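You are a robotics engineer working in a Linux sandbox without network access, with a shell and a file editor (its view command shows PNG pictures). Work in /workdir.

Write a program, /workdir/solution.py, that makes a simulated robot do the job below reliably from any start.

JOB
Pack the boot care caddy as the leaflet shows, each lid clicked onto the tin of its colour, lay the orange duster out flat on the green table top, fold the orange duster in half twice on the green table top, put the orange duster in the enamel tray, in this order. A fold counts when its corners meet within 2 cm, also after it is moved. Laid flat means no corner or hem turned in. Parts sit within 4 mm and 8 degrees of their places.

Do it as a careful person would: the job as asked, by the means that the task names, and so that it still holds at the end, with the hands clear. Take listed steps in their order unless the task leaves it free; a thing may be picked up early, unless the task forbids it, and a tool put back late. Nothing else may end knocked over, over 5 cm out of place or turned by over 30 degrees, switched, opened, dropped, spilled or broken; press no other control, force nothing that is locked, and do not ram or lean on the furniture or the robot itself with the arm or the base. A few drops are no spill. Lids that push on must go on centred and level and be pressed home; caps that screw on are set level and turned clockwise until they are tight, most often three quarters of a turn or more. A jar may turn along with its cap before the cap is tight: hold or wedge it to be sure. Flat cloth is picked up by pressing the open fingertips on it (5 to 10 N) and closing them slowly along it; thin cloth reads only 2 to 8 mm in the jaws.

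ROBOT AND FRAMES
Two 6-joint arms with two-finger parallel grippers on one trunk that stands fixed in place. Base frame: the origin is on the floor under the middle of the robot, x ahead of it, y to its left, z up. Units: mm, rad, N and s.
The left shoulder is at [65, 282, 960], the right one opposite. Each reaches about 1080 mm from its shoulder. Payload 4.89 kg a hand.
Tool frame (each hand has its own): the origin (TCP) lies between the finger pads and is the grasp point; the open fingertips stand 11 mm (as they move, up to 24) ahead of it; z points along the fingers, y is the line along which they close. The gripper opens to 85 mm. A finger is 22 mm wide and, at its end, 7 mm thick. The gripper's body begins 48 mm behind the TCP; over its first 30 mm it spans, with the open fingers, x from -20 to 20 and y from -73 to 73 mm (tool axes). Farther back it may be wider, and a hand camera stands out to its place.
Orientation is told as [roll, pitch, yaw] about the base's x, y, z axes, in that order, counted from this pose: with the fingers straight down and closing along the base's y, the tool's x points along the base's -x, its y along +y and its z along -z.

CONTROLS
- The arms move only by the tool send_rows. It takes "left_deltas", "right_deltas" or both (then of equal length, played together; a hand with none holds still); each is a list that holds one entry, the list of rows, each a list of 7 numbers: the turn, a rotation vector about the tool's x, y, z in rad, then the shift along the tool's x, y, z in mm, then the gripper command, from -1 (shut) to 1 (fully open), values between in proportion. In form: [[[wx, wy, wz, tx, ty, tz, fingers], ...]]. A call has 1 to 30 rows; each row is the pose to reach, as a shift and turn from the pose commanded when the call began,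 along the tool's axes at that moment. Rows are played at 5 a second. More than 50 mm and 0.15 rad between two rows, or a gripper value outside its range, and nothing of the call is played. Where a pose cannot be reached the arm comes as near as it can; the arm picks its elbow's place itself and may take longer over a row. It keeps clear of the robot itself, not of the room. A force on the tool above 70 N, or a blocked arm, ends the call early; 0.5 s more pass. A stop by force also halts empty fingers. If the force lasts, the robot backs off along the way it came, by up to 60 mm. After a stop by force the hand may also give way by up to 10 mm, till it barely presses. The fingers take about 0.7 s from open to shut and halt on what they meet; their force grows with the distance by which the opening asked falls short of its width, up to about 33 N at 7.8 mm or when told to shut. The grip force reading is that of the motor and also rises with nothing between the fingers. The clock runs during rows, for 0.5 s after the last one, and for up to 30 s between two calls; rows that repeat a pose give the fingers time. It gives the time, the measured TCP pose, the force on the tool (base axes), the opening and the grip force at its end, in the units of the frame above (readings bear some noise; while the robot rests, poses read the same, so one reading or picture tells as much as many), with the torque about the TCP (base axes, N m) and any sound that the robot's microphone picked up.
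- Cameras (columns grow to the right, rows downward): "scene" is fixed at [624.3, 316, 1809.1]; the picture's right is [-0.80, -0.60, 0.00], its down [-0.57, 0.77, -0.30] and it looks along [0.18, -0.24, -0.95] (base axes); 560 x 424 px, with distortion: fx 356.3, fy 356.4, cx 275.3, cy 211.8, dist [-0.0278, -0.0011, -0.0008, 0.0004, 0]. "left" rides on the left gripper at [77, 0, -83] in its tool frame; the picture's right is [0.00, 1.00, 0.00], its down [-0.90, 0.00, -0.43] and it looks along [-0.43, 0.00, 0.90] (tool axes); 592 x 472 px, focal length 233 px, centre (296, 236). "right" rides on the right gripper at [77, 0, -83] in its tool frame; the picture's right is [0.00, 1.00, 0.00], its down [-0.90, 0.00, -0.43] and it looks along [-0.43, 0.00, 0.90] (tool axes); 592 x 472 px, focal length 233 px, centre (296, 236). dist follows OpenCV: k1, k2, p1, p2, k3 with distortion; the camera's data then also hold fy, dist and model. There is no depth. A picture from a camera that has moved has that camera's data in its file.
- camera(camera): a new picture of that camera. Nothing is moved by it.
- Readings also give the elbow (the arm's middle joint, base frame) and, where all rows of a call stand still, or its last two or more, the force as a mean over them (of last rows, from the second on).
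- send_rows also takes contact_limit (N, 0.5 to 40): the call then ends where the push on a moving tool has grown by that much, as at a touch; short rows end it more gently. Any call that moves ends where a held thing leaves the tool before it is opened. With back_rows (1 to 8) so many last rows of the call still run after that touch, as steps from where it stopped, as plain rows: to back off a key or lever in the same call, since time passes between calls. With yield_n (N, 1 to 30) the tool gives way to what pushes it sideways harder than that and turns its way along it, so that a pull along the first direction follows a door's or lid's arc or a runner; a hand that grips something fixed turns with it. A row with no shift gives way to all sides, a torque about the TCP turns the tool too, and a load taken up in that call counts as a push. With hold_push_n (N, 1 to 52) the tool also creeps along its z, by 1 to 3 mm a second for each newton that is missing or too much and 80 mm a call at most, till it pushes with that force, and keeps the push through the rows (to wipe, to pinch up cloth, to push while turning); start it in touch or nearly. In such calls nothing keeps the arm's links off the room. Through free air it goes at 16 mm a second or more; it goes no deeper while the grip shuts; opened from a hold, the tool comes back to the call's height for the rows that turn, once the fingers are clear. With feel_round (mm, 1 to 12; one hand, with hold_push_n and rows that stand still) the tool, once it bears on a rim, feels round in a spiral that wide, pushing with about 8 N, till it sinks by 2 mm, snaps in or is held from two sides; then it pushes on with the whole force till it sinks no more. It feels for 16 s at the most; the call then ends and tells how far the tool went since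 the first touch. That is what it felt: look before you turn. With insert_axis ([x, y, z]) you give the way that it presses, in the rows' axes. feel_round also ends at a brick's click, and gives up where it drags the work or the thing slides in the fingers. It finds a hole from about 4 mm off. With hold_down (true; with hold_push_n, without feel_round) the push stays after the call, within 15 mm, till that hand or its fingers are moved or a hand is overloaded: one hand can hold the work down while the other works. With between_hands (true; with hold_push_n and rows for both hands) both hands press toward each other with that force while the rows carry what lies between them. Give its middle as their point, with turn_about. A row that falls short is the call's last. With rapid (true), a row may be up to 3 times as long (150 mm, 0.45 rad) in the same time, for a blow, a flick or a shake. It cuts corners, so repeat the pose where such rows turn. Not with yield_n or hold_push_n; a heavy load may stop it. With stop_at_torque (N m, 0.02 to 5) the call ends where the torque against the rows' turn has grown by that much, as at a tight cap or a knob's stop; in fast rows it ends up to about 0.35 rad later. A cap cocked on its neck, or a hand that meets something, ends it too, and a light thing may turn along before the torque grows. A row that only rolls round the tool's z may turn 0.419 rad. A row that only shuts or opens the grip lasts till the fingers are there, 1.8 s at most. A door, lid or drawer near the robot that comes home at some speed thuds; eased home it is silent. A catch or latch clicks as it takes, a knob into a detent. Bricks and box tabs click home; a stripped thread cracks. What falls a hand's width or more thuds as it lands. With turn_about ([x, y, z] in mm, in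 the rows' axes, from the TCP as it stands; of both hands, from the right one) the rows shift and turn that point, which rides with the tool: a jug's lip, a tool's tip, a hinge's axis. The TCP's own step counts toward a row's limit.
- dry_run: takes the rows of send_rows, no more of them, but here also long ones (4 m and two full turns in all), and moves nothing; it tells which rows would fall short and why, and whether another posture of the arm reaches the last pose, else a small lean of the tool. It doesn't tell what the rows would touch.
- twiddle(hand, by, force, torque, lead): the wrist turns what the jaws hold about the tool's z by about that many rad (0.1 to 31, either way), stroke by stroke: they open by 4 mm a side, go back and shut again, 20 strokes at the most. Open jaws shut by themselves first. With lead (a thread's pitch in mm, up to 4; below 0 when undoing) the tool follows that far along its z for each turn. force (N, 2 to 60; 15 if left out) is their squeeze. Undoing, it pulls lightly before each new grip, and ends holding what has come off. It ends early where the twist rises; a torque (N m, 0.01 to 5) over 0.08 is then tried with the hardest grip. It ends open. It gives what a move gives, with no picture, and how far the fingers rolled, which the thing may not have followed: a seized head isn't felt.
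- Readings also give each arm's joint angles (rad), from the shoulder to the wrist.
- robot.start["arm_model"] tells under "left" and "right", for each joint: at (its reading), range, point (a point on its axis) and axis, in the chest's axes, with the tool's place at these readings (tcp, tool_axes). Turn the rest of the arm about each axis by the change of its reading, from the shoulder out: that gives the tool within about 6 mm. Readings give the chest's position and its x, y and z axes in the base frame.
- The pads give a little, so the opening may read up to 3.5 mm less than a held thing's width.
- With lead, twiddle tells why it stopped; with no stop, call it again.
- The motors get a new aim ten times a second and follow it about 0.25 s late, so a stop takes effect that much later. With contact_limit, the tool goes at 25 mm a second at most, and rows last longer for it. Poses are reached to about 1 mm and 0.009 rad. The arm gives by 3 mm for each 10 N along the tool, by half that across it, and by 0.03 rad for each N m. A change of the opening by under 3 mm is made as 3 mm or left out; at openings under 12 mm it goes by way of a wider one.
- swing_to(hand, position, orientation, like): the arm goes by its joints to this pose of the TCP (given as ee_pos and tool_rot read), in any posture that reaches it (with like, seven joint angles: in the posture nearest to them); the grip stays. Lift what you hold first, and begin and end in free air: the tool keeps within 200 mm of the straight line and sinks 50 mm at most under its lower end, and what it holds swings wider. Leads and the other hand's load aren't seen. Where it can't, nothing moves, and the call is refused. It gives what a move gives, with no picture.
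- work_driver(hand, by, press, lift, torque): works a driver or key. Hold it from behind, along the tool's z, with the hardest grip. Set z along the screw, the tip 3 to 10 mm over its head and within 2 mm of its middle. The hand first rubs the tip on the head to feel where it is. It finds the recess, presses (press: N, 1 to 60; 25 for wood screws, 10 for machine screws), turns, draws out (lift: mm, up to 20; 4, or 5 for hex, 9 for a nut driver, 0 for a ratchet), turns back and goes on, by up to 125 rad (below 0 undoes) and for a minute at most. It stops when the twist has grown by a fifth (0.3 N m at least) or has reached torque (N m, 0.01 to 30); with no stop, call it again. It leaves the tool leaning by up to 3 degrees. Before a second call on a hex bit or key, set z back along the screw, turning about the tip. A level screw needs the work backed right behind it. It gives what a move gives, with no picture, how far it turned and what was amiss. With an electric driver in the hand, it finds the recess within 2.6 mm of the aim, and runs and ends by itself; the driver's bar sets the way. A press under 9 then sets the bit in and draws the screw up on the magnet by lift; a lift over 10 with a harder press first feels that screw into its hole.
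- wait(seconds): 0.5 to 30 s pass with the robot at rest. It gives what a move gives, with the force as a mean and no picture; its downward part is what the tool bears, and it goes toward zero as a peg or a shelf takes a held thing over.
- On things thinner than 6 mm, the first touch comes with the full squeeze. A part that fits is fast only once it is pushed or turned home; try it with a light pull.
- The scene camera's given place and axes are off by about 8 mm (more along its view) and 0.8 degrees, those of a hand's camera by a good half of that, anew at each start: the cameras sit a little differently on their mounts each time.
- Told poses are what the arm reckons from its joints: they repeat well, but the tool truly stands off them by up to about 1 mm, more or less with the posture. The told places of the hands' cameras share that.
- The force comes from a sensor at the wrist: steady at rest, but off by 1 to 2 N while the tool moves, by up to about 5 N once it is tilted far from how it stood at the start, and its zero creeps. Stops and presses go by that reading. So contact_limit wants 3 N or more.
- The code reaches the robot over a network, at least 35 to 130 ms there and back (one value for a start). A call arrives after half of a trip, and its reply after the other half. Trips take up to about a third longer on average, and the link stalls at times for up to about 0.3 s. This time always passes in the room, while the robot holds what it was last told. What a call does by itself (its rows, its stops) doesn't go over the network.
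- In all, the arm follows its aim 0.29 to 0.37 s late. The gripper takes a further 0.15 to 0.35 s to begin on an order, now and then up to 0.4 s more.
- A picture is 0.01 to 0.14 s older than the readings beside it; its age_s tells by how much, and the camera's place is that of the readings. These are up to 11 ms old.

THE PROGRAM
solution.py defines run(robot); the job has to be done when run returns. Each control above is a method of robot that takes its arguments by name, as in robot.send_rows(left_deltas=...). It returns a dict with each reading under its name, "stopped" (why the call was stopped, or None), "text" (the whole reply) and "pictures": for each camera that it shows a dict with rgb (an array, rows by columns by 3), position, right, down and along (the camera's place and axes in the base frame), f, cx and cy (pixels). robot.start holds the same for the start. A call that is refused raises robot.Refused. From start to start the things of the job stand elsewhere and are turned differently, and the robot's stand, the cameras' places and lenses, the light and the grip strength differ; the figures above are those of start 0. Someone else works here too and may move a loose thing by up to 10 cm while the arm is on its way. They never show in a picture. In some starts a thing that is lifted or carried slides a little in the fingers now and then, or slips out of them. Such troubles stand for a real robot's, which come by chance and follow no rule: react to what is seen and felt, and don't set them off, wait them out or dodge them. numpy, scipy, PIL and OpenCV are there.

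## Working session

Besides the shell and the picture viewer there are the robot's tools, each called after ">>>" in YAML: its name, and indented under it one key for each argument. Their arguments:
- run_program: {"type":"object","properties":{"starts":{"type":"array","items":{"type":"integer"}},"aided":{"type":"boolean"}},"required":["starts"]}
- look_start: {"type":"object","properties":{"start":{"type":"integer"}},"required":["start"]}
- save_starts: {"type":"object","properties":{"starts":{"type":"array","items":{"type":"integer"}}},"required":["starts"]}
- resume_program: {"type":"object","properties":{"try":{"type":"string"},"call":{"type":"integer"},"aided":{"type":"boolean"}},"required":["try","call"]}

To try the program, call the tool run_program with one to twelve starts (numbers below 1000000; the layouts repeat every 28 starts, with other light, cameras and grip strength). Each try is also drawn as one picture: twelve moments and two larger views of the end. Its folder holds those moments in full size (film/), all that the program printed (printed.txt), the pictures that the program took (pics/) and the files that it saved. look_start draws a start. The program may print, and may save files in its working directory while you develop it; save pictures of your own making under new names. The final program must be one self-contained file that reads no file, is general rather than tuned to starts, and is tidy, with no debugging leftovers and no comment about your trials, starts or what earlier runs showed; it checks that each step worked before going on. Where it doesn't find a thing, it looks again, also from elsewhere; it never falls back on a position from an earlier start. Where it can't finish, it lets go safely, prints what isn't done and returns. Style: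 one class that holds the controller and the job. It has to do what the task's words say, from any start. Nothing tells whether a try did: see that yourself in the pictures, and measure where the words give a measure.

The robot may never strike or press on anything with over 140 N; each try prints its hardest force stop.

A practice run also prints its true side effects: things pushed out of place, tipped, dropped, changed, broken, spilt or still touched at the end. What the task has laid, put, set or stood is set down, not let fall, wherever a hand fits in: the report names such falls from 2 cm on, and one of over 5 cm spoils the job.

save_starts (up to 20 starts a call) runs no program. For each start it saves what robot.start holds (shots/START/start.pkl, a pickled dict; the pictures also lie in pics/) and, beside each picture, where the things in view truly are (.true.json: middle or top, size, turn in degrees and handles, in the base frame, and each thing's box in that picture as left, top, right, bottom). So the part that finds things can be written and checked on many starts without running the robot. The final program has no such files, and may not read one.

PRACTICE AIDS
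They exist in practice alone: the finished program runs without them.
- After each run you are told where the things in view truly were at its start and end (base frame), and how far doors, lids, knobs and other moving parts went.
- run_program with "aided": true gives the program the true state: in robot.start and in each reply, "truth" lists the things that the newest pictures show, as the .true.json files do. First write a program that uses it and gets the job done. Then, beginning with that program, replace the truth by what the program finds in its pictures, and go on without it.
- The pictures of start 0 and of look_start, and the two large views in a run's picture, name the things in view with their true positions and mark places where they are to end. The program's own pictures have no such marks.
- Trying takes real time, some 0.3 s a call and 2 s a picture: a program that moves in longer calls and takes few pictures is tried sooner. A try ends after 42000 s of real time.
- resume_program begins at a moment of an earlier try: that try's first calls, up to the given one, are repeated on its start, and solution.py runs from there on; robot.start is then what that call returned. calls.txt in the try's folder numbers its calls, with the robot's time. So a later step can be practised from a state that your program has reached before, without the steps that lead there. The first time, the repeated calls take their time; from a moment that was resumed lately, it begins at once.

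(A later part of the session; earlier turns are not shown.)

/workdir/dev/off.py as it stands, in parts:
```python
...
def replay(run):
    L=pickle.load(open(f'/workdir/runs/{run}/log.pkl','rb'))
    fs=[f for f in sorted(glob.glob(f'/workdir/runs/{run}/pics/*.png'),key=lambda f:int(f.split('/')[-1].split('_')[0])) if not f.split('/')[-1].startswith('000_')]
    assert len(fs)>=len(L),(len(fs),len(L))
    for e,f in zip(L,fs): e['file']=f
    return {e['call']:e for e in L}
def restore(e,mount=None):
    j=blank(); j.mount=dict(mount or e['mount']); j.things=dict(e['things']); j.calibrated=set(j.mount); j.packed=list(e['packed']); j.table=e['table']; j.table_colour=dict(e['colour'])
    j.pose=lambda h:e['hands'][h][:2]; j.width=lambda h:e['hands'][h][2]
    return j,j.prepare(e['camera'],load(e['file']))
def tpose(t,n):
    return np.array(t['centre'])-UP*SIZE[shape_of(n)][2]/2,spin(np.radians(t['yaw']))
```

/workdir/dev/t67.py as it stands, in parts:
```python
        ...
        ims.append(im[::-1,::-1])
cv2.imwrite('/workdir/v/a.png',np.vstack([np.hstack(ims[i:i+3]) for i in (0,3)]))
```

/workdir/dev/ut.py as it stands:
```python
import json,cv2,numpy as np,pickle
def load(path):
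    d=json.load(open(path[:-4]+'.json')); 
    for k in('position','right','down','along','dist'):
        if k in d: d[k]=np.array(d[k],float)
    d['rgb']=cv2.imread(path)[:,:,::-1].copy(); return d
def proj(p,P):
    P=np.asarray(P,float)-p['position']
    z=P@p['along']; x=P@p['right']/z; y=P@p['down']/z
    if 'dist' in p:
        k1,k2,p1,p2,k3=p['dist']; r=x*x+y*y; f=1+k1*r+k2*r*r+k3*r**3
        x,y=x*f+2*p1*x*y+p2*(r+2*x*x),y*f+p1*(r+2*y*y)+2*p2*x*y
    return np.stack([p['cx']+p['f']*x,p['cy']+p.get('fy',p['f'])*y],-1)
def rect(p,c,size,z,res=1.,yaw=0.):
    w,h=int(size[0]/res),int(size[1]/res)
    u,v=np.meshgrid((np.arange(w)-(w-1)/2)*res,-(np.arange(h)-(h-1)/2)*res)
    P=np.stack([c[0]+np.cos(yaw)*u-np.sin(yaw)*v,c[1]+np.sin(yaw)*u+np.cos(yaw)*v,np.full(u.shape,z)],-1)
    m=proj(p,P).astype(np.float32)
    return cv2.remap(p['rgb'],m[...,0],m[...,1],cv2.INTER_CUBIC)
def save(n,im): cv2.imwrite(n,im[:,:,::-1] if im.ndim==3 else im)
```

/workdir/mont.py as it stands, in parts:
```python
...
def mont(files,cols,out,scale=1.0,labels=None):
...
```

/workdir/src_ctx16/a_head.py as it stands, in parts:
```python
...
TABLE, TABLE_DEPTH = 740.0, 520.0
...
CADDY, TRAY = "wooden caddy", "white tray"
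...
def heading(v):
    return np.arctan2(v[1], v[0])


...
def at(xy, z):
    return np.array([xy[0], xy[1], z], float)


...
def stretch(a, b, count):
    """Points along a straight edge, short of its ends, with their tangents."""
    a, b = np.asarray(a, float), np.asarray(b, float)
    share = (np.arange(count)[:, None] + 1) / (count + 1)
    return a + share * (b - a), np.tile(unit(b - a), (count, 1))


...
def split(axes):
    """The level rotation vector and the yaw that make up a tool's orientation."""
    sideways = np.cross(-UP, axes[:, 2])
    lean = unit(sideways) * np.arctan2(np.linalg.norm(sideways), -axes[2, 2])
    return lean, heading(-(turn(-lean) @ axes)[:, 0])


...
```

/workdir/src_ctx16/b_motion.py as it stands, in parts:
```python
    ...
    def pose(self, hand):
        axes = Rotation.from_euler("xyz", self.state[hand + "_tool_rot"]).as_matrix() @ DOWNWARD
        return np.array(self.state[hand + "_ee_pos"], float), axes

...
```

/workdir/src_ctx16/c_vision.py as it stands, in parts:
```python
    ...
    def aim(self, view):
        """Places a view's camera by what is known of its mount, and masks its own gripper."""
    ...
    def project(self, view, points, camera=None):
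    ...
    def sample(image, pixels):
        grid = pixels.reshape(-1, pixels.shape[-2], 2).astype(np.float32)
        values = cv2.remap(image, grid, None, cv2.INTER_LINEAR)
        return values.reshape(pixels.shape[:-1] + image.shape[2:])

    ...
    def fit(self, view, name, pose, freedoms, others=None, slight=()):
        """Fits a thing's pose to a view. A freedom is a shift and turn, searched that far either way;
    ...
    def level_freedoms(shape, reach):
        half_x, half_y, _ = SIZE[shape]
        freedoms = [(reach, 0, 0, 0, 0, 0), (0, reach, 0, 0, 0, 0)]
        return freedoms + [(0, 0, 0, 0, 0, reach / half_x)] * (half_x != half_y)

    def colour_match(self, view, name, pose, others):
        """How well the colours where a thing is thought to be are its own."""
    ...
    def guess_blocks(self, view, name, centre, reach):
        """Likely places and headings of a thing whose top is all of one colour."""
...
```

```bash
cd /workdir/dev; cat > t71.py <<'E'
from off import *
R=replay('094_start414')
for c in list(R)[:9]:
    e=R[c]; print(c,e['camera'],{h:m*[1,1,1,1e3,1e3,1e3] for h,m in e['mount'].items()},{k:(v[0],round(np.degrees(heading(v[1][:,0])))) for k,v in e['things'].items()},e['colour'],e['table'].low,e['table'].high)
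print(list(R[max(R)]['things']))
mont('/workdir/v/a.png',3,0.8,[R[c]['file'] for c in list(R)[:6]])
E
python3 t71.py; cat ../mont.py | head -20
```

```text
2 left {} {} {'scene': array([126.81, 165.45, 149.62], dtype=float32), 'right': array([155.7 , 174.3 , 148.23], dtype=float32), 'left': array([201.96, 243.62, 215.34], dtype=float32)} [-440.  585.] [ 890. 1295.]
4 right {'left': array([0., 0., 0., 0., 0., 0.])} {} {'scene': array([126.81, 165.45, 149.62], dtype=float32), 'right': array([142.07, 160.85, 135.77], dtype=float32), 'left': array([201.96, 243.62, 215.34], dtype=float32)} [-440.  585.] [ 890. 1295.]
6 left {'left': array([0., 0., 0., 0., 0., 0.]), 'right': array([0., 0., 0., 0., 0., 0.])} {} {'scene': array([126.81, 165.45, 149.62], dtype=float32), 'right': array([142.07, 160.85, 135.77], dtype=float32), 'left': array([201.96, 243.62, 215.34], dtype=float32)} [-440.  585.] [ 890. 1295.]
8 right {'left': array([0., 0., 0., 0., 0., 0.]), 'right': array([0., 0., 0., 0., 0., 0.])} {} {'scene': array([126.81, 165.45, 149.62], dtype=float32), 'right': array([158.31, 177.83, 150.68], dtype=float32), 'left': array([201.96, 243.62, 215.34], dtype=float32)} [-440.  585.] [ 890. 1295.]
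10 right {'left': array([0., 0., 0., 0., 0., 0.]), 'right': array([0., 0., 0., 0., 0., 0.])} {} {'scene': array([126.81, 165.45, 149.62], dtype=float32), 'right': array([151.74, 171.12, 144.47], dtype=float32), 'left': array([201.96, 243.62, 215.34], dtype=float32)} [-440.  585.] [ 890. 1295.]
12 right {'left': array([0., 0., 0., 0., 0., 0.]), 'right': array([0., 0., 0., 0., 0., 0.])} {} {'scene': array([126.81, 165.45, 149.62], dtype=float32), 'right': array([147.18, 165.66, 140.17], dtype=float32), 'left': array([201.96, 243.62, 215.34], dtype=float32)} [-440.  585.] [ 890. 1295.]
14 right {'left': array([0., 0., 0., 0., 0., 0.]), 'right': array([0., 0., 0., 0., 0., 0.])} {} {'scene': array([126.81, 165.45, 149.62], dtype=float32), 'right': array([153.92, 173.41, 147.09], dtype=float32), 'left': array([201.96, 243.62, 215.34], dtype=float32)} [-440.  585.] [ 890. 1295.]
16 right {'left': array([0., 0., 0., 0., 0., 0.]), 'right': array([0., 0., 0., 0., 0., 0.])} {} {'scene': array([126.81, 165.45, 149.62], dtype=float32), 'right': array([153.35, 173.98, 147.29], dtype=float32), 'left': array([201.96, 243.62, 215.34], dtype=float32)} [-440.  585.] [ 890. 1295.]
18 right {'left': array([0., 0., 0., 0., 0., 0.]), 'right': array([0., 0., 0., 0., 0., 0.])} {} {'scene': array([126.81, 165.45, 149.62], dtype=float32), 'right': array([139.36, 158.38, 134.31], dtype=float32), 'left': array([201.96, 243.62, 215.34], dtype=float32)} [-440.  585.] [ 890. 1295.]
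['wooden caddy', 'black lid', 'green tin', 'red lid']
import sys,cv2,numpy as np
def mont(files,cols,out,scale=1.0,labels=None):
    ims=[cv2.imread(f) if isinstance(f,str) else f for f in files]
    ims=[cv2.resize(i,None,fx=scale,fy=scale,interpolation=cv2.INTER_CUBIC if scale>1 else cv2.INTER_AREA) for i in ims]
    h=max(i.shape[0] for i in ims);w=max(i.shape[1] for i in ims)
    rows=(len(ims)+cols-1)//cols
    M=np.zeros((rows*h,cols*w,3),np.uint8)
    for k,i in enumerate(ims):
        i=i.copy()
        if labels is not None: cv2.putText(i,str(labels[k]),(5,18),0,0.6,(255,255,0),2)
        M[k//cols*h:k//cols*h+i.shape[0],k%cols*w:k%cols*w+i.shape[1]]=i
    cv2.imwrite(out,M)
if __name__=='__main__':
    out=sys.argv[1];cols=int(sys.argv[2]);sc=float(sys.argv[3])
    mont(sys.argv[4:],cols,out,sc,[f.replace('/pics','')[-24:] for f in sys.argv[4:]])[ WARN:0@0.295] global loadsave.cpp:275 findDecoder imread_('w'): can't open/read file: check file path/integrity
[ WARN:0@0.295] global loadsave.cpp:275 findDecoder imread_('o'): can't open/read file: check file path/integrity
[ WARN:0@0.295] global loadsave.cpp:275 findDecoder imread_('r'): can't open/read file: check file path/integrity
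[ WARN:0@0.295] global loadsave.cpp:275 findDecoder imread_('k'): can't open/read file: check file path/integrity
[ WARN:0@0.295] global loadsave.cpp:275 findDecoder imread_('d'): can't open/read file: check file path/integrity
[ WARN:0@0.295] global loadsave.cpp:275 findDecoder imread_('i'): can't open/read file: check file path/integrity
[ WARN:0@0.295] global loadsave.cpp:275 findDecoder imread_('r'): can't open/read file: check file path/integrity
[ WARN:0@0.295] global loadsave.cpp:275 findDecoder imread_('v'): can't open/read file: check file path/integrity
[ WARN:0@0.295] global loadsave.cpp:275 findDecoder imread_('a'): can't open/read file: check file path/integrity
[ WARN:0@0.295] global loadsave.cpp:275 findDecoder imread_('p'): can't open/read file: check file path/integrity
[ WARN:0@0.295] global loadsave.cpp:275 findDecoder imread_('n'): can't open/read file: check file path/integrity
[ WARN:0@0.295] global loadsave.cpp:275 findDecoder imread_('g'): can't open/read file: check file path/integrity
Traceback (most recent call last):
  File "/workdir/dev/t71.py", line 6, in <module>
    mont('/workdir/v/a.png',3,0.8,[R[c]['file'] for c in list(R)[:6]])
    ~~~~^^^^^^^^^^^^^^^^^^^^^^^^^^^^^^^^^^^^^^^^^^^^^^^^^^^^^^^^^^^^^^
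  File "/workdir/mont.py", line 4, in mont
    ims=[cv2.resize(i,None,fx=scale,fy=scale,interpolation=cv2.INTER_CUBIC if scale>1 else cv2.INTER_AREA) for i in ims]
                                                                              ^^^^^^^
TypeError: '>' not supported between instances of 'list' and 'int'
```

```bash
cd /workdir; cat src/c_vision.py; sed -n 1,45p src/a_head.py
```

```text
    # ---------------------------------------------------------------- pictures

    def prepare(self, camera, picture):
        """Turns a picture into a view, with its colours measured against the green of the table."""
        rgb = cv2.GaussianBlur(np.asarray(picture["rgb"], np.float32), (0, 0), 0.7) + 8
        sample = rgb[::3, ::3].reshape(-1, 3)
        red, blue = (np.log(sample[:, k] / sample[:, 1]) for k in (0, 2))
        green = (red + blue < -0.2) & (red < -0.06) & (blue < 0.03) & (sample[:, 1] > 50)
        if green.sum() > 300:
            self.table_colour[camera] = np.median(sample[green], 0)
        image = (rgb / self.table_colour.get(camera, (120, 150, 125))).astype(np.float32)
        log = np.log(image)
        view = SimpleNamespace(
            camera=camera, image=image, lens=picture,
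            tone=np.dstack([log[..., 0] - log[..., 1], log[..., 2] - log[..., 1], log[..., 1]]),
            slopes=[cv2.Sobel(image, cv2.CV_32F, 1 - k, k, scale=1 / 8) for k in (0, 1)],
            hands={hand: (*self.pose(hand), self.width(hand)) for hand in SIDE})
        self.aim(view)
        return view

    def camera_pose(self, view, mount):
        axes = np.array([view.lens[key] for key in ("right", "down", "along")], float).T
        return np.array(view.lens["position"], float) + axes @ mount[:3], axes @ turn(mount[3:])

    def aim(self, view):
        """Places a view's camera by what is known of its mount, and masks its own gripper."""
        view.eye, view.axes = self.camera_pose(view, self.mount.get(view.camera, np.zeros(6)))
        hidden = np.zeros(view.image.shape[:2], np.uint8)
        if view.camera in SIDE:
            position, axes, width = view.hands[view.camera]
            for hull in hand_hulls(width):
                pixels = self.project(view, position + hull @ axes.T)
                cv2.fillConvexPoly(hidden, cv2.convexHull(pixels.round().astype(np.int32)), 1)
            margin = 9 if view.camera in self.calibrated else 25
            hidden = cv2.dilate(hidden, cv2.getStructuringElement(cv2.MORPH_ELLIPSE, (margin, margin)))
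        hidden[:2] = hidden[-2:] = hidden[:, :2] = hidden[:, -2:] = 1
        view.free = 1 - hidden.astype(np.float32)

    def project(self, view, points, camera=None):
        eye, axes = camera or (view.eye, view.axes)
        local = (points - eye) @ axes
        depth = np.maximum(local[..., 2], 5)
        x, y = np.clip(local[..., 0] / depth, -9, 9), np.clip(local[..., 1] / depth, -9, 9)
        lens = view.lens
        if "dist" in lens:
            k1, k2, p1, p2, k3 = lens["dist"]
            r = np.minimum(x * x + y * y, 2)
            gain = 1 + r * (k1 + r * (k2 + r * k3))
            x, y = (x * gain + 2 * p1 * x * y + p2 * (r + 2 * x * x),
                    y * gain + 2 * p2 * x * y + p1 * (r + 2 * y * y))
        return np.stack([lens["cx"] + lens["f"] * x, lens["cy"] + lens.get("fy", lens["f"]) * y], -1) - 0.5

    @staticmethod
    def sample(image, pixels):
        grid = pixels.reshape(-1, pixels.shape[-2], 2).astype(np.float32)
        values = cv2.remap(image, grid, None, cv2.INTER_LINEAR)
        return values.reshape(pixels.shape[:-1] + image.shape[2:])

    @staticmethod
    def grid(centre, reach, step):
        """Level places around a centre, indexed by x and then y."""
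        offsets = np.arange(-int(reach / step), int(reach / step) + 1) * step
        return np.stack(np.meshgrid(centre[0] + offsets, centre[1] + offsets, indexing="ij"), -1)

    def plan_view(self, view, places, z, image=None):
        """What a view shows at these places on the level z, and where it shows anything."""
        pixels = self.project(view, np.dstack([places, np.full(places.shape[:2], z)]))
        return self.sample(view.tone if image is None else image, pixels), self.sample(view.free, pixels) > 0.99

    @staticmethod
    def likeness(tone, colour):
        """From 0 to 1, how well tones fit a named colour."""
        red, blue, light = tone[..., 0], tone[..., 1], tone[..., 2]
        tests = {
            "table": lambda: ramp(red, 0.11, 0.05) * ramp(red, -0.25, -0.15) * ramp(abs(blue), 0.16, 0.09),
            "green": lambda: ramp(red, 0.07, 0.0),
            "emerald": lambda: ramp(red, -0.04, -0.16),
            "red": lambda: ramp(red, 0.22, 0.3) * ramp(blue, -0.06, 0.03),
            "black": lambda: (ramp(red, 0.04, 0.09) * ramp(blue, 0.03, 0.08) * ramp(red - blue, 0.2, 0.1)
                              * ramp(light, 0.15, 0.0)),
            "yellow": lambda: ramp(red, 0.08, 0.14) * ramp(red, 0.5, 0.4) * ramp(light, -0.15, 0.0)
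                              * ramp(red - blue + 0.5 * light, 0.2, 0.28) * ramp(red - blue, 0.06, 0.12),
            "pale": lambda: ramp(red, 0.04, 0.09) * ramp(red, 0.42, 0.32) * ramp(light, 0.02, 0.12),
            "orange": lambda: ramp(red, 0.25, 0.38) * ramp(blue, 0.08, -0.02),
            "cloth": lambda: (ramp(red - blue + 0.3 * np.minimum(light, 0), 0.3, 0.44) * ramp(red, 0.1, 0.2)
                              * ramp(blue, 0.03, -0.07)),
            "sheen": lambda: ramp(red, 0.17, 0.23) * ramp(blue, 0.02, -0.02) * ramp(light, -0.04, 0.02),
            "brown": lambda: ramp(red, 0.3, 0.45) * ramp(light, 0.1, -0.1),
            "white": lambda: ramp(red, 0.05, 0.1) * ramp(blue, -0.02, 0.05) * ramp(light, -0.05, 0.1)}
        return tests[colour]()

    # ---------------------------------------------------------------- fitting shapes to edges

    def in_sight(self, view, points, others):
        """Which points lie in the picture, with neither the gripper nor one of the others before them."""
        shown = self.sample(view.free, self.project(view, points)) > 0.99
        rays = points + unit(view.eye - points) * np.arange(4, 100, 4)[:, None, None]
        for name, (position, axes) in others.items():
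            shown &= distance_to(shape_of(name), (rays - position) @ axes).min(0) > 1.5
        return shown

    def contrast(self, view, pixels, normals, signs):
        """Strength of the picture's edge across the normals."""
        slope = sum(self.sample(view.slopes[k], pixels) * normals[:, k, None] for k in (0, 1))
        return np.where(signs == 0, np.linalg.norm(slope, axis=-1), 1.7 * signs * slope[..., 2])

    def fit(self, view, name, pose, freedoms, others=None, slight=()):
        """Fits a thing's pose to a view. A freedom is a shift and turn, searched that far either way;
        the slight ones are only refined."""
        position, axes = pose
        searched, freedoms = len(freedoms), np.array([*freedoms, *slight], float)
        for reach in (None, None, 3.0, 2.0, 2.0):
            local, tangents, signs = outline(name, (view.eye - position) @ axes)
            shown = self.in_sight(view, position + local @ axes.T, others or {})
            if shown.sum() < (35 if name == CADDY else 14):
                return None
            local, tangents, signs = local[shown], tangents[shown], signs[shown]
            arms = local @ axes.T
            pixels = self.project(view, position + arms)
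            along = unit(self.project(view, position + arms + tangents @ axes.T) - pixels)
            normals = np.stack([-along[:, 1], along[:, 0]], 1)
            motions = np.array([freedom[:3] + np.cross(freedom[3:], arms) for freedom in freedoms])
            if reach is None:
                trials = np.array(list(itertools.product(np.linspace(-1, 1, 9), repeat=searched)))
                moved = self.project(view, position + arms + np.tensordot(trials, motions[:searched], 1))
                merit = np.sqrt(ramp(self.contrast(view, moved, normals, signs), 0.02, 0.3)).mean(1)
                change = trials[np.argmax(merit - 0.004 * (trials ** 2).sum(1))] @ freedoms[:searched]
                freedoms = freedoms / 2.5
            else:
                steps = np.arange(-reach - 0.5, reach + 0.75, 0.5)
                profile = self.contrast(view, pixels + steps[:, None, None] * normals, normals, signs)
                peak = (profile[1:-1] >= profile[:-2]) & (profile[1:-1] > profile[2:])
                best = 1 + np.argmax(peak * profile[1:-1] * np.exp(-(steps[1:-1, None] / reach) ** 2), 0)
                before, top, after = (profile[best + k, np.arange(len(best))] for k in (-1, 0, 1))
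                offsets = steps[best] + np.clip(0.25 * (after - before) / (2 * top - before - after + 1e-9), -1, 1)
                trust = ramp(top, 0.025, 0.12) * peak.any(0)
                rates = np.sum((self.project(view, position + arms + motions) - pixels) * normals, -1).T
                amounts = np.zeros(len(freedoms))
                for _ in range(6):
                    weights = trust / (1 + ((offsets - rates @ amounts) / 0.6) ** 2)
                    amounts = np.linalg.solve(rates.T * weights @ rates + 0.02 * np.eye(len(amounts)),
                                              rates.T * weights @ offsets)
                change = amounts @ freedoms
            position, axes = position + change[:3], turn(change[3:]) @ axes
        errors = abs(offsets - rates @ amounts)
        agree = ramp(top, 0.025, 0.06) * peak.any(0) * ramp(errors, 1.6, 0.8)
        return SimpleNamespace(pose=(position, axes), support=agree.mean(), shown=shown.mean(), view=view,
                               local=local, normals=normals, pixels=pixels + offsets[:, None] * normals,
                               trust=trust, error=np.mean(np.minimum(errors, 2) * trust + 1 - trust))

    @staticmethod
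    def level_freedoms(shape, reach):
        half_x, half_y, _ = SIZE[shape]
        freedoms = [(reach, 0, 0, 0, 0, 0), (0, reach, 0, 0, 0, 0)]
        return freedoms + [(0, 0, 0, 0, 0, reach / half_x)] * (half_x != half_y)

    def colour_match(self, view, name, pose, others):
        """How well the colours where a thing is thought to be are its own."""
        colour, shape = name.split()
        eye = (view.eye - pose[0]) @ pose[1]
        if shape == "caddy":
            patches = [("orange", stretch((-120, -12, 26), (120, -12, 26), 20)[0])]
        elif shape == "lid":
            patches = [(colour, np.concatenate([circle(radius, 12, 12)[0] for radius in (6, 12, 25)]))]
        elif shape == "tin":
            patches = [(colour.replace("green", "pale"), np.concatenate([circle(r, 34, 12)[0] for r in (7, 16)]))]
        elif shape == "brush":
            patches = [(colour, np.concatenate([side[0] for side in rectangle(42, 7, 34, 7)]))]
        else:
            near = [spin(heading(eye) + angle)[:, 0] for angle in np.linspace(-0.8, 0.8, 7)]
            patches = [("black", circle(5, 75, 8)[0]), ("brown", 12.5 * np.array(near) + 54 * UP)]
        matches = []
        for colour, local in patches:
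            points = pose[0] + local @ pose[1].T
            shown = self.in_sight(view, points, others)
            tones = self.sample(view.tone, self.project(view, points))
            matches.append(self.likeness(tones, colour)[shown].mean() if shown.any() else 0)
        return min(matches)

    # ---------------------------------------------------------------- finding things

    @staticmethod
    def peaks(score, floor, count, spacing):
        spots = np.argwhere((score == ndimage.maximum_filter(score, spacing)) & (score > floor))
        return sorted(map(tuple, spots), key=lambda spot: -score[spot])[:count]

    def guess_rings(self, view, shape, centre, reach):
        """Likely places of the white ring of a lid or the bright rim of a tin."""
        radius, step = {"lid": 19.0, "tin": 23.7}[shape], 1.5
        places = self.grid(centre, reach, step)
        blue, shown = self.plan_view(view, places, TABLE + SIZE[shape][2], np.ascontiguousarray(view.image[..., 2]))
        blue[~shown] = np.nan
        ridges = []
        for out in circle(1, 0, 20)[0]:
            inner, ring, outer = (np.roll(blue, tuple(np.round(-out[:2] * (radius + k) / step).astype(int)), (0, 1))
                                  for k in (-4.5, 0, 4.5))
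            ridges.append(np.nan_to_num(ramp(ring - np.maximum(inner, outer), 0, 0.15), nan=0.25))
        score = cv2.GaussianBlur(np.mean(ridges, 0), (0, 0), 0.6)
        return [(score[spot], at(places[spot], TABLE), 0.0) for spot in self.peaks(score, 0.4, 8, 21)]

    def guess_blocks(self, view, name, centre, reach):
        """Likely places and headings of a thing whose top is all of one colour."""
        colour, shape = name.split()
        half_x, half_y, height = SIZE[shape]
        step, border = (5, 25) if half_x > 50 else (3, 12)
        places = self.grid(centre, reach, step)
        tone, shown = self.plan_view(view, places, TABLE + height)
        inside = self.likeness(tone, {"wooden": "orange", "green": "pale"}.get(colour, colour))
        around = self.likeness(tone, "table") / 2 + (1 - inside) / 2
        inside, around = (np.where(shown, layer, 0.35).astype(np.float32) for layer in (inside, around))
        offsets = self.grid((0, 0), np.hypot(half_x, half_y) + border, step)
        offsets = np.dstack([offsets, np.full(offsets.shape[:2], height / 2)])
        yaws, scores = np.arange(0, np.pi, np.pi / (1 if half_x == half_y else 24)), []
        for yaw in yaws:
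            beyond = distance_to(shape, offsets @ spin(yaw))
            core, rim = beyond < 0, (beyond > 2) & (beyond < border)
            scores.append(cv2.filter2D(inside, -1, core / core.sum()) * cv2.filter2D(around, -1, rim / rim.sum()))
        score, best = np.max(scores, 0), np.argmax(scores, 0)
        return [(score[spot], at(places[spot], TABLE), yaws[best[spot]]) for spot in self.peaks(score, 0.28, 4, 11)]

    def guess_bottles(self, view, centre, reach):
        """Likely places of the bottle: a small black cap over a brown shoulder."""
        places = self.grid(centre, reach, 2)
        cap, shoulder, body = (self.plan_view(view, places, TABLE + z)[0] for z in (70, 52, 25))
        black, brown = self.likeness(cap, "black"), self.likeness(shoulder, "brown")
        score = ((cv2.blur(black, (7, 7)) - 0.7 * cv2.blur(black, (19, 19))) * np.sqrt(abs(cv2.blur(brown, (13, 13))))
                 * (1 - cv2.blur(self.likeness(body, "table"), (9, 9))))
        return [(score[spot], at(places[spot], TABLE), 0.0) for spot in self.peaks(score, 0.04, 5, 11)]

    def detect(self, view, names, centre, reach):
        """Looks in a view for these things standing on the table; gives the fit of each one found."""
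        found, rings = {}, {}
        for name in sorted(names, key=lambda name: ("caddy", "lid", "tin", "brush", "bottle").index(shape_of(name))):
            shape = shape_of(name)
            others = {other: pose for other, pose in self.things.items() if other not in names}
            others.update({other: fit.pose for other, fit in found.items()})
            if shape == "bottle":
                guesses = self.guess_bottles(view, centre, reach)
            elif shape in ("caddy", "brush") or name == "green tin":
                guesses = self.guess_blocks(view, name, centre, reach)
            else:
                guesses = rings[shape] = rings.get(shape) or self.guess_rings(view, shape, centre, reach)
            best = 0.55
            for (_, place, yaw), flip in itertools.product(guesses, (0, np.pi) if shape == "caddy" else (0,)):
                pose = (place, spin(yaw + flip))
                if not self.on_table(place, -10):
                    continue
                if shape != "caddy" and (self.colour_match(view, name, pose, others) < 0.1 * (shape != "bottle") or any(
                        distance_to(shape_of(other), (place + 6 * UP - position) @ axes) < 5
                        for other, (position, axes) in others.items())):
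                    continue
                freedoms = self.level_freedoms(shape, {"caddy": 16, "brush": 10, "bottle": 8}.get(shape, 4))
                fit = self.fit(view, name, pose, freedoms, others)
                if fit:
                    match = self.colour_match(view, name, fit.pose, others)
                    fit.merit = fit.support * min(1, match + 0.3) * min(1, fit.shown + 0.5)
                    if match > 0.35 and fit.merit > best:
                        best, found[name] = fit.merit, fit
        return found

"""Packs the boot care caddy, then flattens and folds the duster and lays it in the tray."""
import itertools
import re
from types import SimpleNamespace

import cv2
import numpy as np
from scipy import ndimage
from scipy.optimize import least_squares
from scipy.spatial.transform import Rotation

TABLE, TABLE_DEPTH = 740.0, 520.0
UP = np.array([0.0, 0.0, 1.0])
DOWNWARD = np.diag([-1.0, 1.0, -1.0])
SIDE, OTHER = {"left": 1, "right": -1}, {"left": "right", "right": "left"}
LENS = np.array([77.0, 0.0, -83.0])

# Half length, half width and height of each shape, whose frame sits in the middle of its foot.
SIZE = {"caddy": (125, 58, 26), "tin": (25, 25, 34), "lid": (28.5, 28.5, 12),
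        "brush": (48, 14, 34), "bottle": (14, 14, 75), "tray": (100, 95, 25), "top": (300, 260, 30)}
# Where the foot of each part belongs in the caddy's frame, in the order of the leaflet.
SEATS = {"black tin": (-92, 22, 12), "red tin": (-24, 22, 12), "green tin": (44, 22, 12),
         "black lid": (-92, 22, 38), "red lid": (-24, 22, 38), "green lid": (44, 22, 38),
         "black brush": (-62, -35, 12), "yellow brush": (62, -35, 12), "oil bottle": (103, 22, 12)}
# Height of the fingertips over the foot of a part when it is gripped.
GRIP_HEIGHT = {"tin": 18, "lid": 2, "brush": 19, "bottle": 27}
# Tilts in degrees at which a fallen part may be set down: it rights itself, or lies ready for the next grip.
RESTS = {"tin": (0, 30, 90), "lid": (0, 30, 50, 66, 90), "brush": (0, 87), "bottle": (0,)}
CADDY, TRAY = "wooden caddy", "white tray"
# The length of the duster's side, and how far from the sides its corners are held.
SHEET, INSET = 300.0, 16.0
# How often the duster is looked at and worked on before it is given up.
ROUNDS = 70
# The bottle's outline as radius and height, from its foot to the top of its cap.
BOTTLE = np.array([(0, 0.9), (14, 0.9), (14, 15.3), (14, 44), (13.8, 51), (8.8, 62.5), (8.8, 73.6), (0, 73.6)])


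def unit(v):
    return v / np.maximum(np.linalg.norm(v, axis=-1, keepdims=True), 1e-9)


def turn(vector):
    return Rotation.from_rotvec(vector).as_matrix()
```

```bash
cd /workdir; P=runs/094_start414/pics; python3 mont.py v/a.png 2 1 $P/000_scene.png $P/000_left.png $P/002_left.png $P/006_left.png 2>&1 | tail -1; ls $P | head -12
```

```text
000_left.json
000_left.png
000_right.json
000_right.png
000_scene.json
000_scene.png
002_left.json
002_left.png
005_right.json
005_right.png
007_left.json
007_left.png
```

View /workdir/v/a.png

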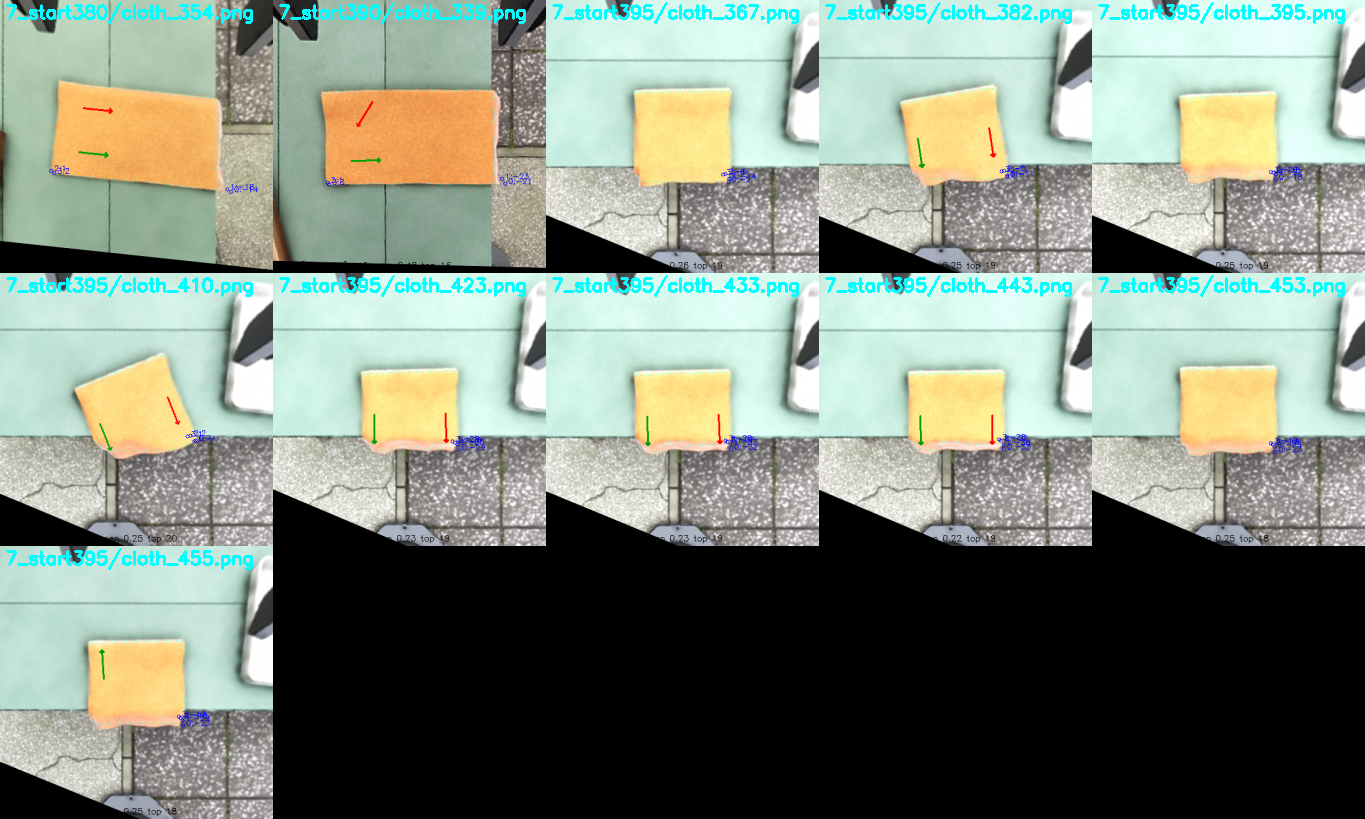

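```bash
cd /workdir; P=runs/094_start414/pics; python3 mont.py v/b.png 2 1 $P/000_left.png $P/002_left.png; cd dev; cat > t71.py <<'E'
from off import *
R=replay('094_start414')
e=R[2]; j,v=restore(e); t=e['truth'][CADDY]
place=at(np.array(t['centre']),TABLE)
print(j.guess_blocks(v,CADDY,place,300))
for d in (0,-7,7,-14,14):
    j.mount['left']=np.array([0,0,d,0,0,0.]); j.aim(v)
    f=j.fit(v,CADDY,tpose(t,CADDY),j.level_freedoms('caddy',16),{})
    print(d,f.support,f.shown,j.colour_match(v,CADDY,f.pose,{}))
pts=f.pose[0]+stretch((-120,-12,26),(120,-12,26),6)[0]@f.pose[1].T
px=j.project(v,pts); print(j.sample(v.tone,px),j.sample(np.asarray(v.lens['rgb']),px))
for c,e in R.items():
    if CADDY in e['things']: print(c,e['camera'],e['things'][CADDY][0],e['mount']); break
print(R[max(R)]['mount'],{k:v[0] for k,v in R[max(R)]['things'].items()})
E
python3 t71.py
```

```text
[]
0 0.5536991385663975 1.0 0.0
-7 0.41520306452067907 1.0 0.0
7 0.5764881088062218 1.0 0.0
-14 0.49307905134600094 1.0 0.0
14 0.34246624082568256 1.0 0.0
[[0.19 0.12 0.07]
 [0.19 0.12 0.08]
 [0.19 0.12 0.07]
 [0.19 0.12 0.07]
 [0.19 0.12 0.07]
 [0.19 0.12 0.07]] [[254 255 255]
 [255 255 255]
 [254 254 254]
 [254 254 255]
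 [254 255 255]
 [254 254 254]]
21 left [951.7  241.73 740.  ] {'left': array([0., 0., 0., 0., 0., 0.]), 'right': array([0., 0., 7., 0., 0., 0.])}
{'left': array([-0.  , -2.08,  8.52, -0.01, -0.  , -0.  ]), 'right': array([0., 0., 7., 0., 0., 0.])} {'wooden caddy': array([951.7 , 241.73, 740.  ]), 'black lid': array([679.63, 223.99, 740.  ]), 'green tin': array([746.76, 241.95, 740.  ]), 'red lid': array([675.35, 348.12, 740.  ])}
```

View /workdir/v/b.png

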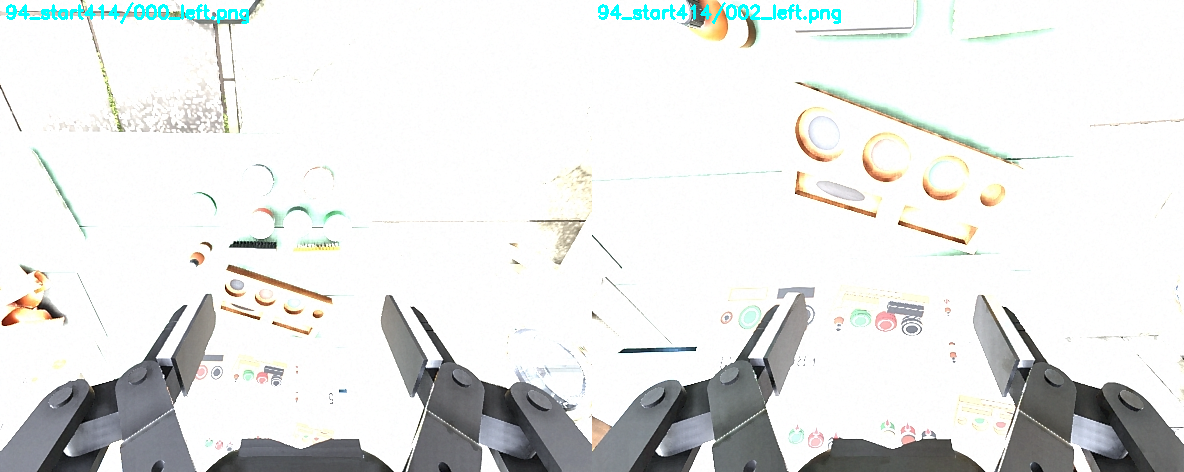

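```bash
cd /workdir; cat > dev/t72.py <<'E'
import glob,cv2,numpy as np,re
sat=lambda f:(cv2.imread(f).min(2)>245).mean()
print([ (f.split('/')[-1][:5],round(sat(f),2)) for f in sorted(glob.glob('runs/094_start414/pics/*.png'))[::6]])
S={}
for d in glob.glob('shots/*/pics')+glob.glob('runs/*/pics'):
    s=int(re.findall(r'\d+',d)[-1])
    if s in S: continue
    fs=[f'{d}/000_{c}.png' for c in('left','right','scene')]
    if all(glob.glob(f) for f in fs): S[s]=[round(sat(f),2) for f in fs]+[int(cv2.imread(f).mean()) for f in fs]
print(len(S))
for k in range(3): print(sorted(((v[k],s,s%28) for s,v in S.items()),reverse=True)[:6])
for k in range(3,6): a=sorted((v[k],s) for s,v in S.items()); print(a[:4],a[-5:])
print({s:v for s,v in S.items() if s%28==22})
E
python3 dev/t72.py | sed 's/np.float64//g'; cat runs/094_start414/pics/002_left.json | head -c 700
```

```text
[('000_l', (0.78)), ('010_r', (0.0)), ('026_l', (0.71)), ('041_l', (0.74)), ('056_l', (0.76)), ('070_l', (0.76)), ('085_l', (0.76)), ('099_l', (0.77)), ('113_l', (0.75)), ('127_l', (0.77)), ('140_l', (0.77)), ('154_l', (0.73)), ('167_l', (0.75)), ('181_l', (0.71)), ('195_l', (0.73)), ('209_l', (0.74)), ('223_l', (0.73)), ('237_l', (0.75))]
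104
[((0.78), 414, 22), ((0.07), 395, 3), ((0.06), 306, 26), ((0.05), 377, 13), ((0.05), 374, 10), ((0.04), 355, 19)]
[((0.43), 329, 21), ((0.06), 224, 0), ((0.05), 419, 27), ((0.05), 27, 27), ((0.05), 5, 5), ((0.04), 407, 15)]
[((0.08), 407, 15), ((0.04), 247, 23), ((0.02), 293, 13), ((0.02), 19, 19), ((0.02), 7, 7), ((0.01), 395, 3)]
[(89, 0), (100, 15), (101, 235), (102, 362)] [(150, 14), (150, 338), (157, 395), (159, 374), (229, 414)]
[(95, 25), (98, 9), (98, 44), (100, 269)] [(142, 407), (144, 5), (147, 27), (148, 338), (194, 329)]
[(105, 278), (107, 2), (109, 3), (109, 287)] [(144, 401), (146, 251), (146, 395), (152, 342), (162, 407)]
{22: [(0.02), (0.0), (0.0), 125, 105, 123], 386: [(0.03), (0.0), (0.0), 124, 121, 127], 414: [(0.78), (0.0), (0.0), 229, 118, 135]}
{"position": [859.8, 240.7, 1015.9], "right": [0.0582, 0.9983, -0.0028], "down": [0.8311, -0.0469, 0.5541], "along": [0.553, -0.0345, -0.8325], "f": 233.2, "cx": 296.0, "cy": 236.0, "age_s": 0.027}
```

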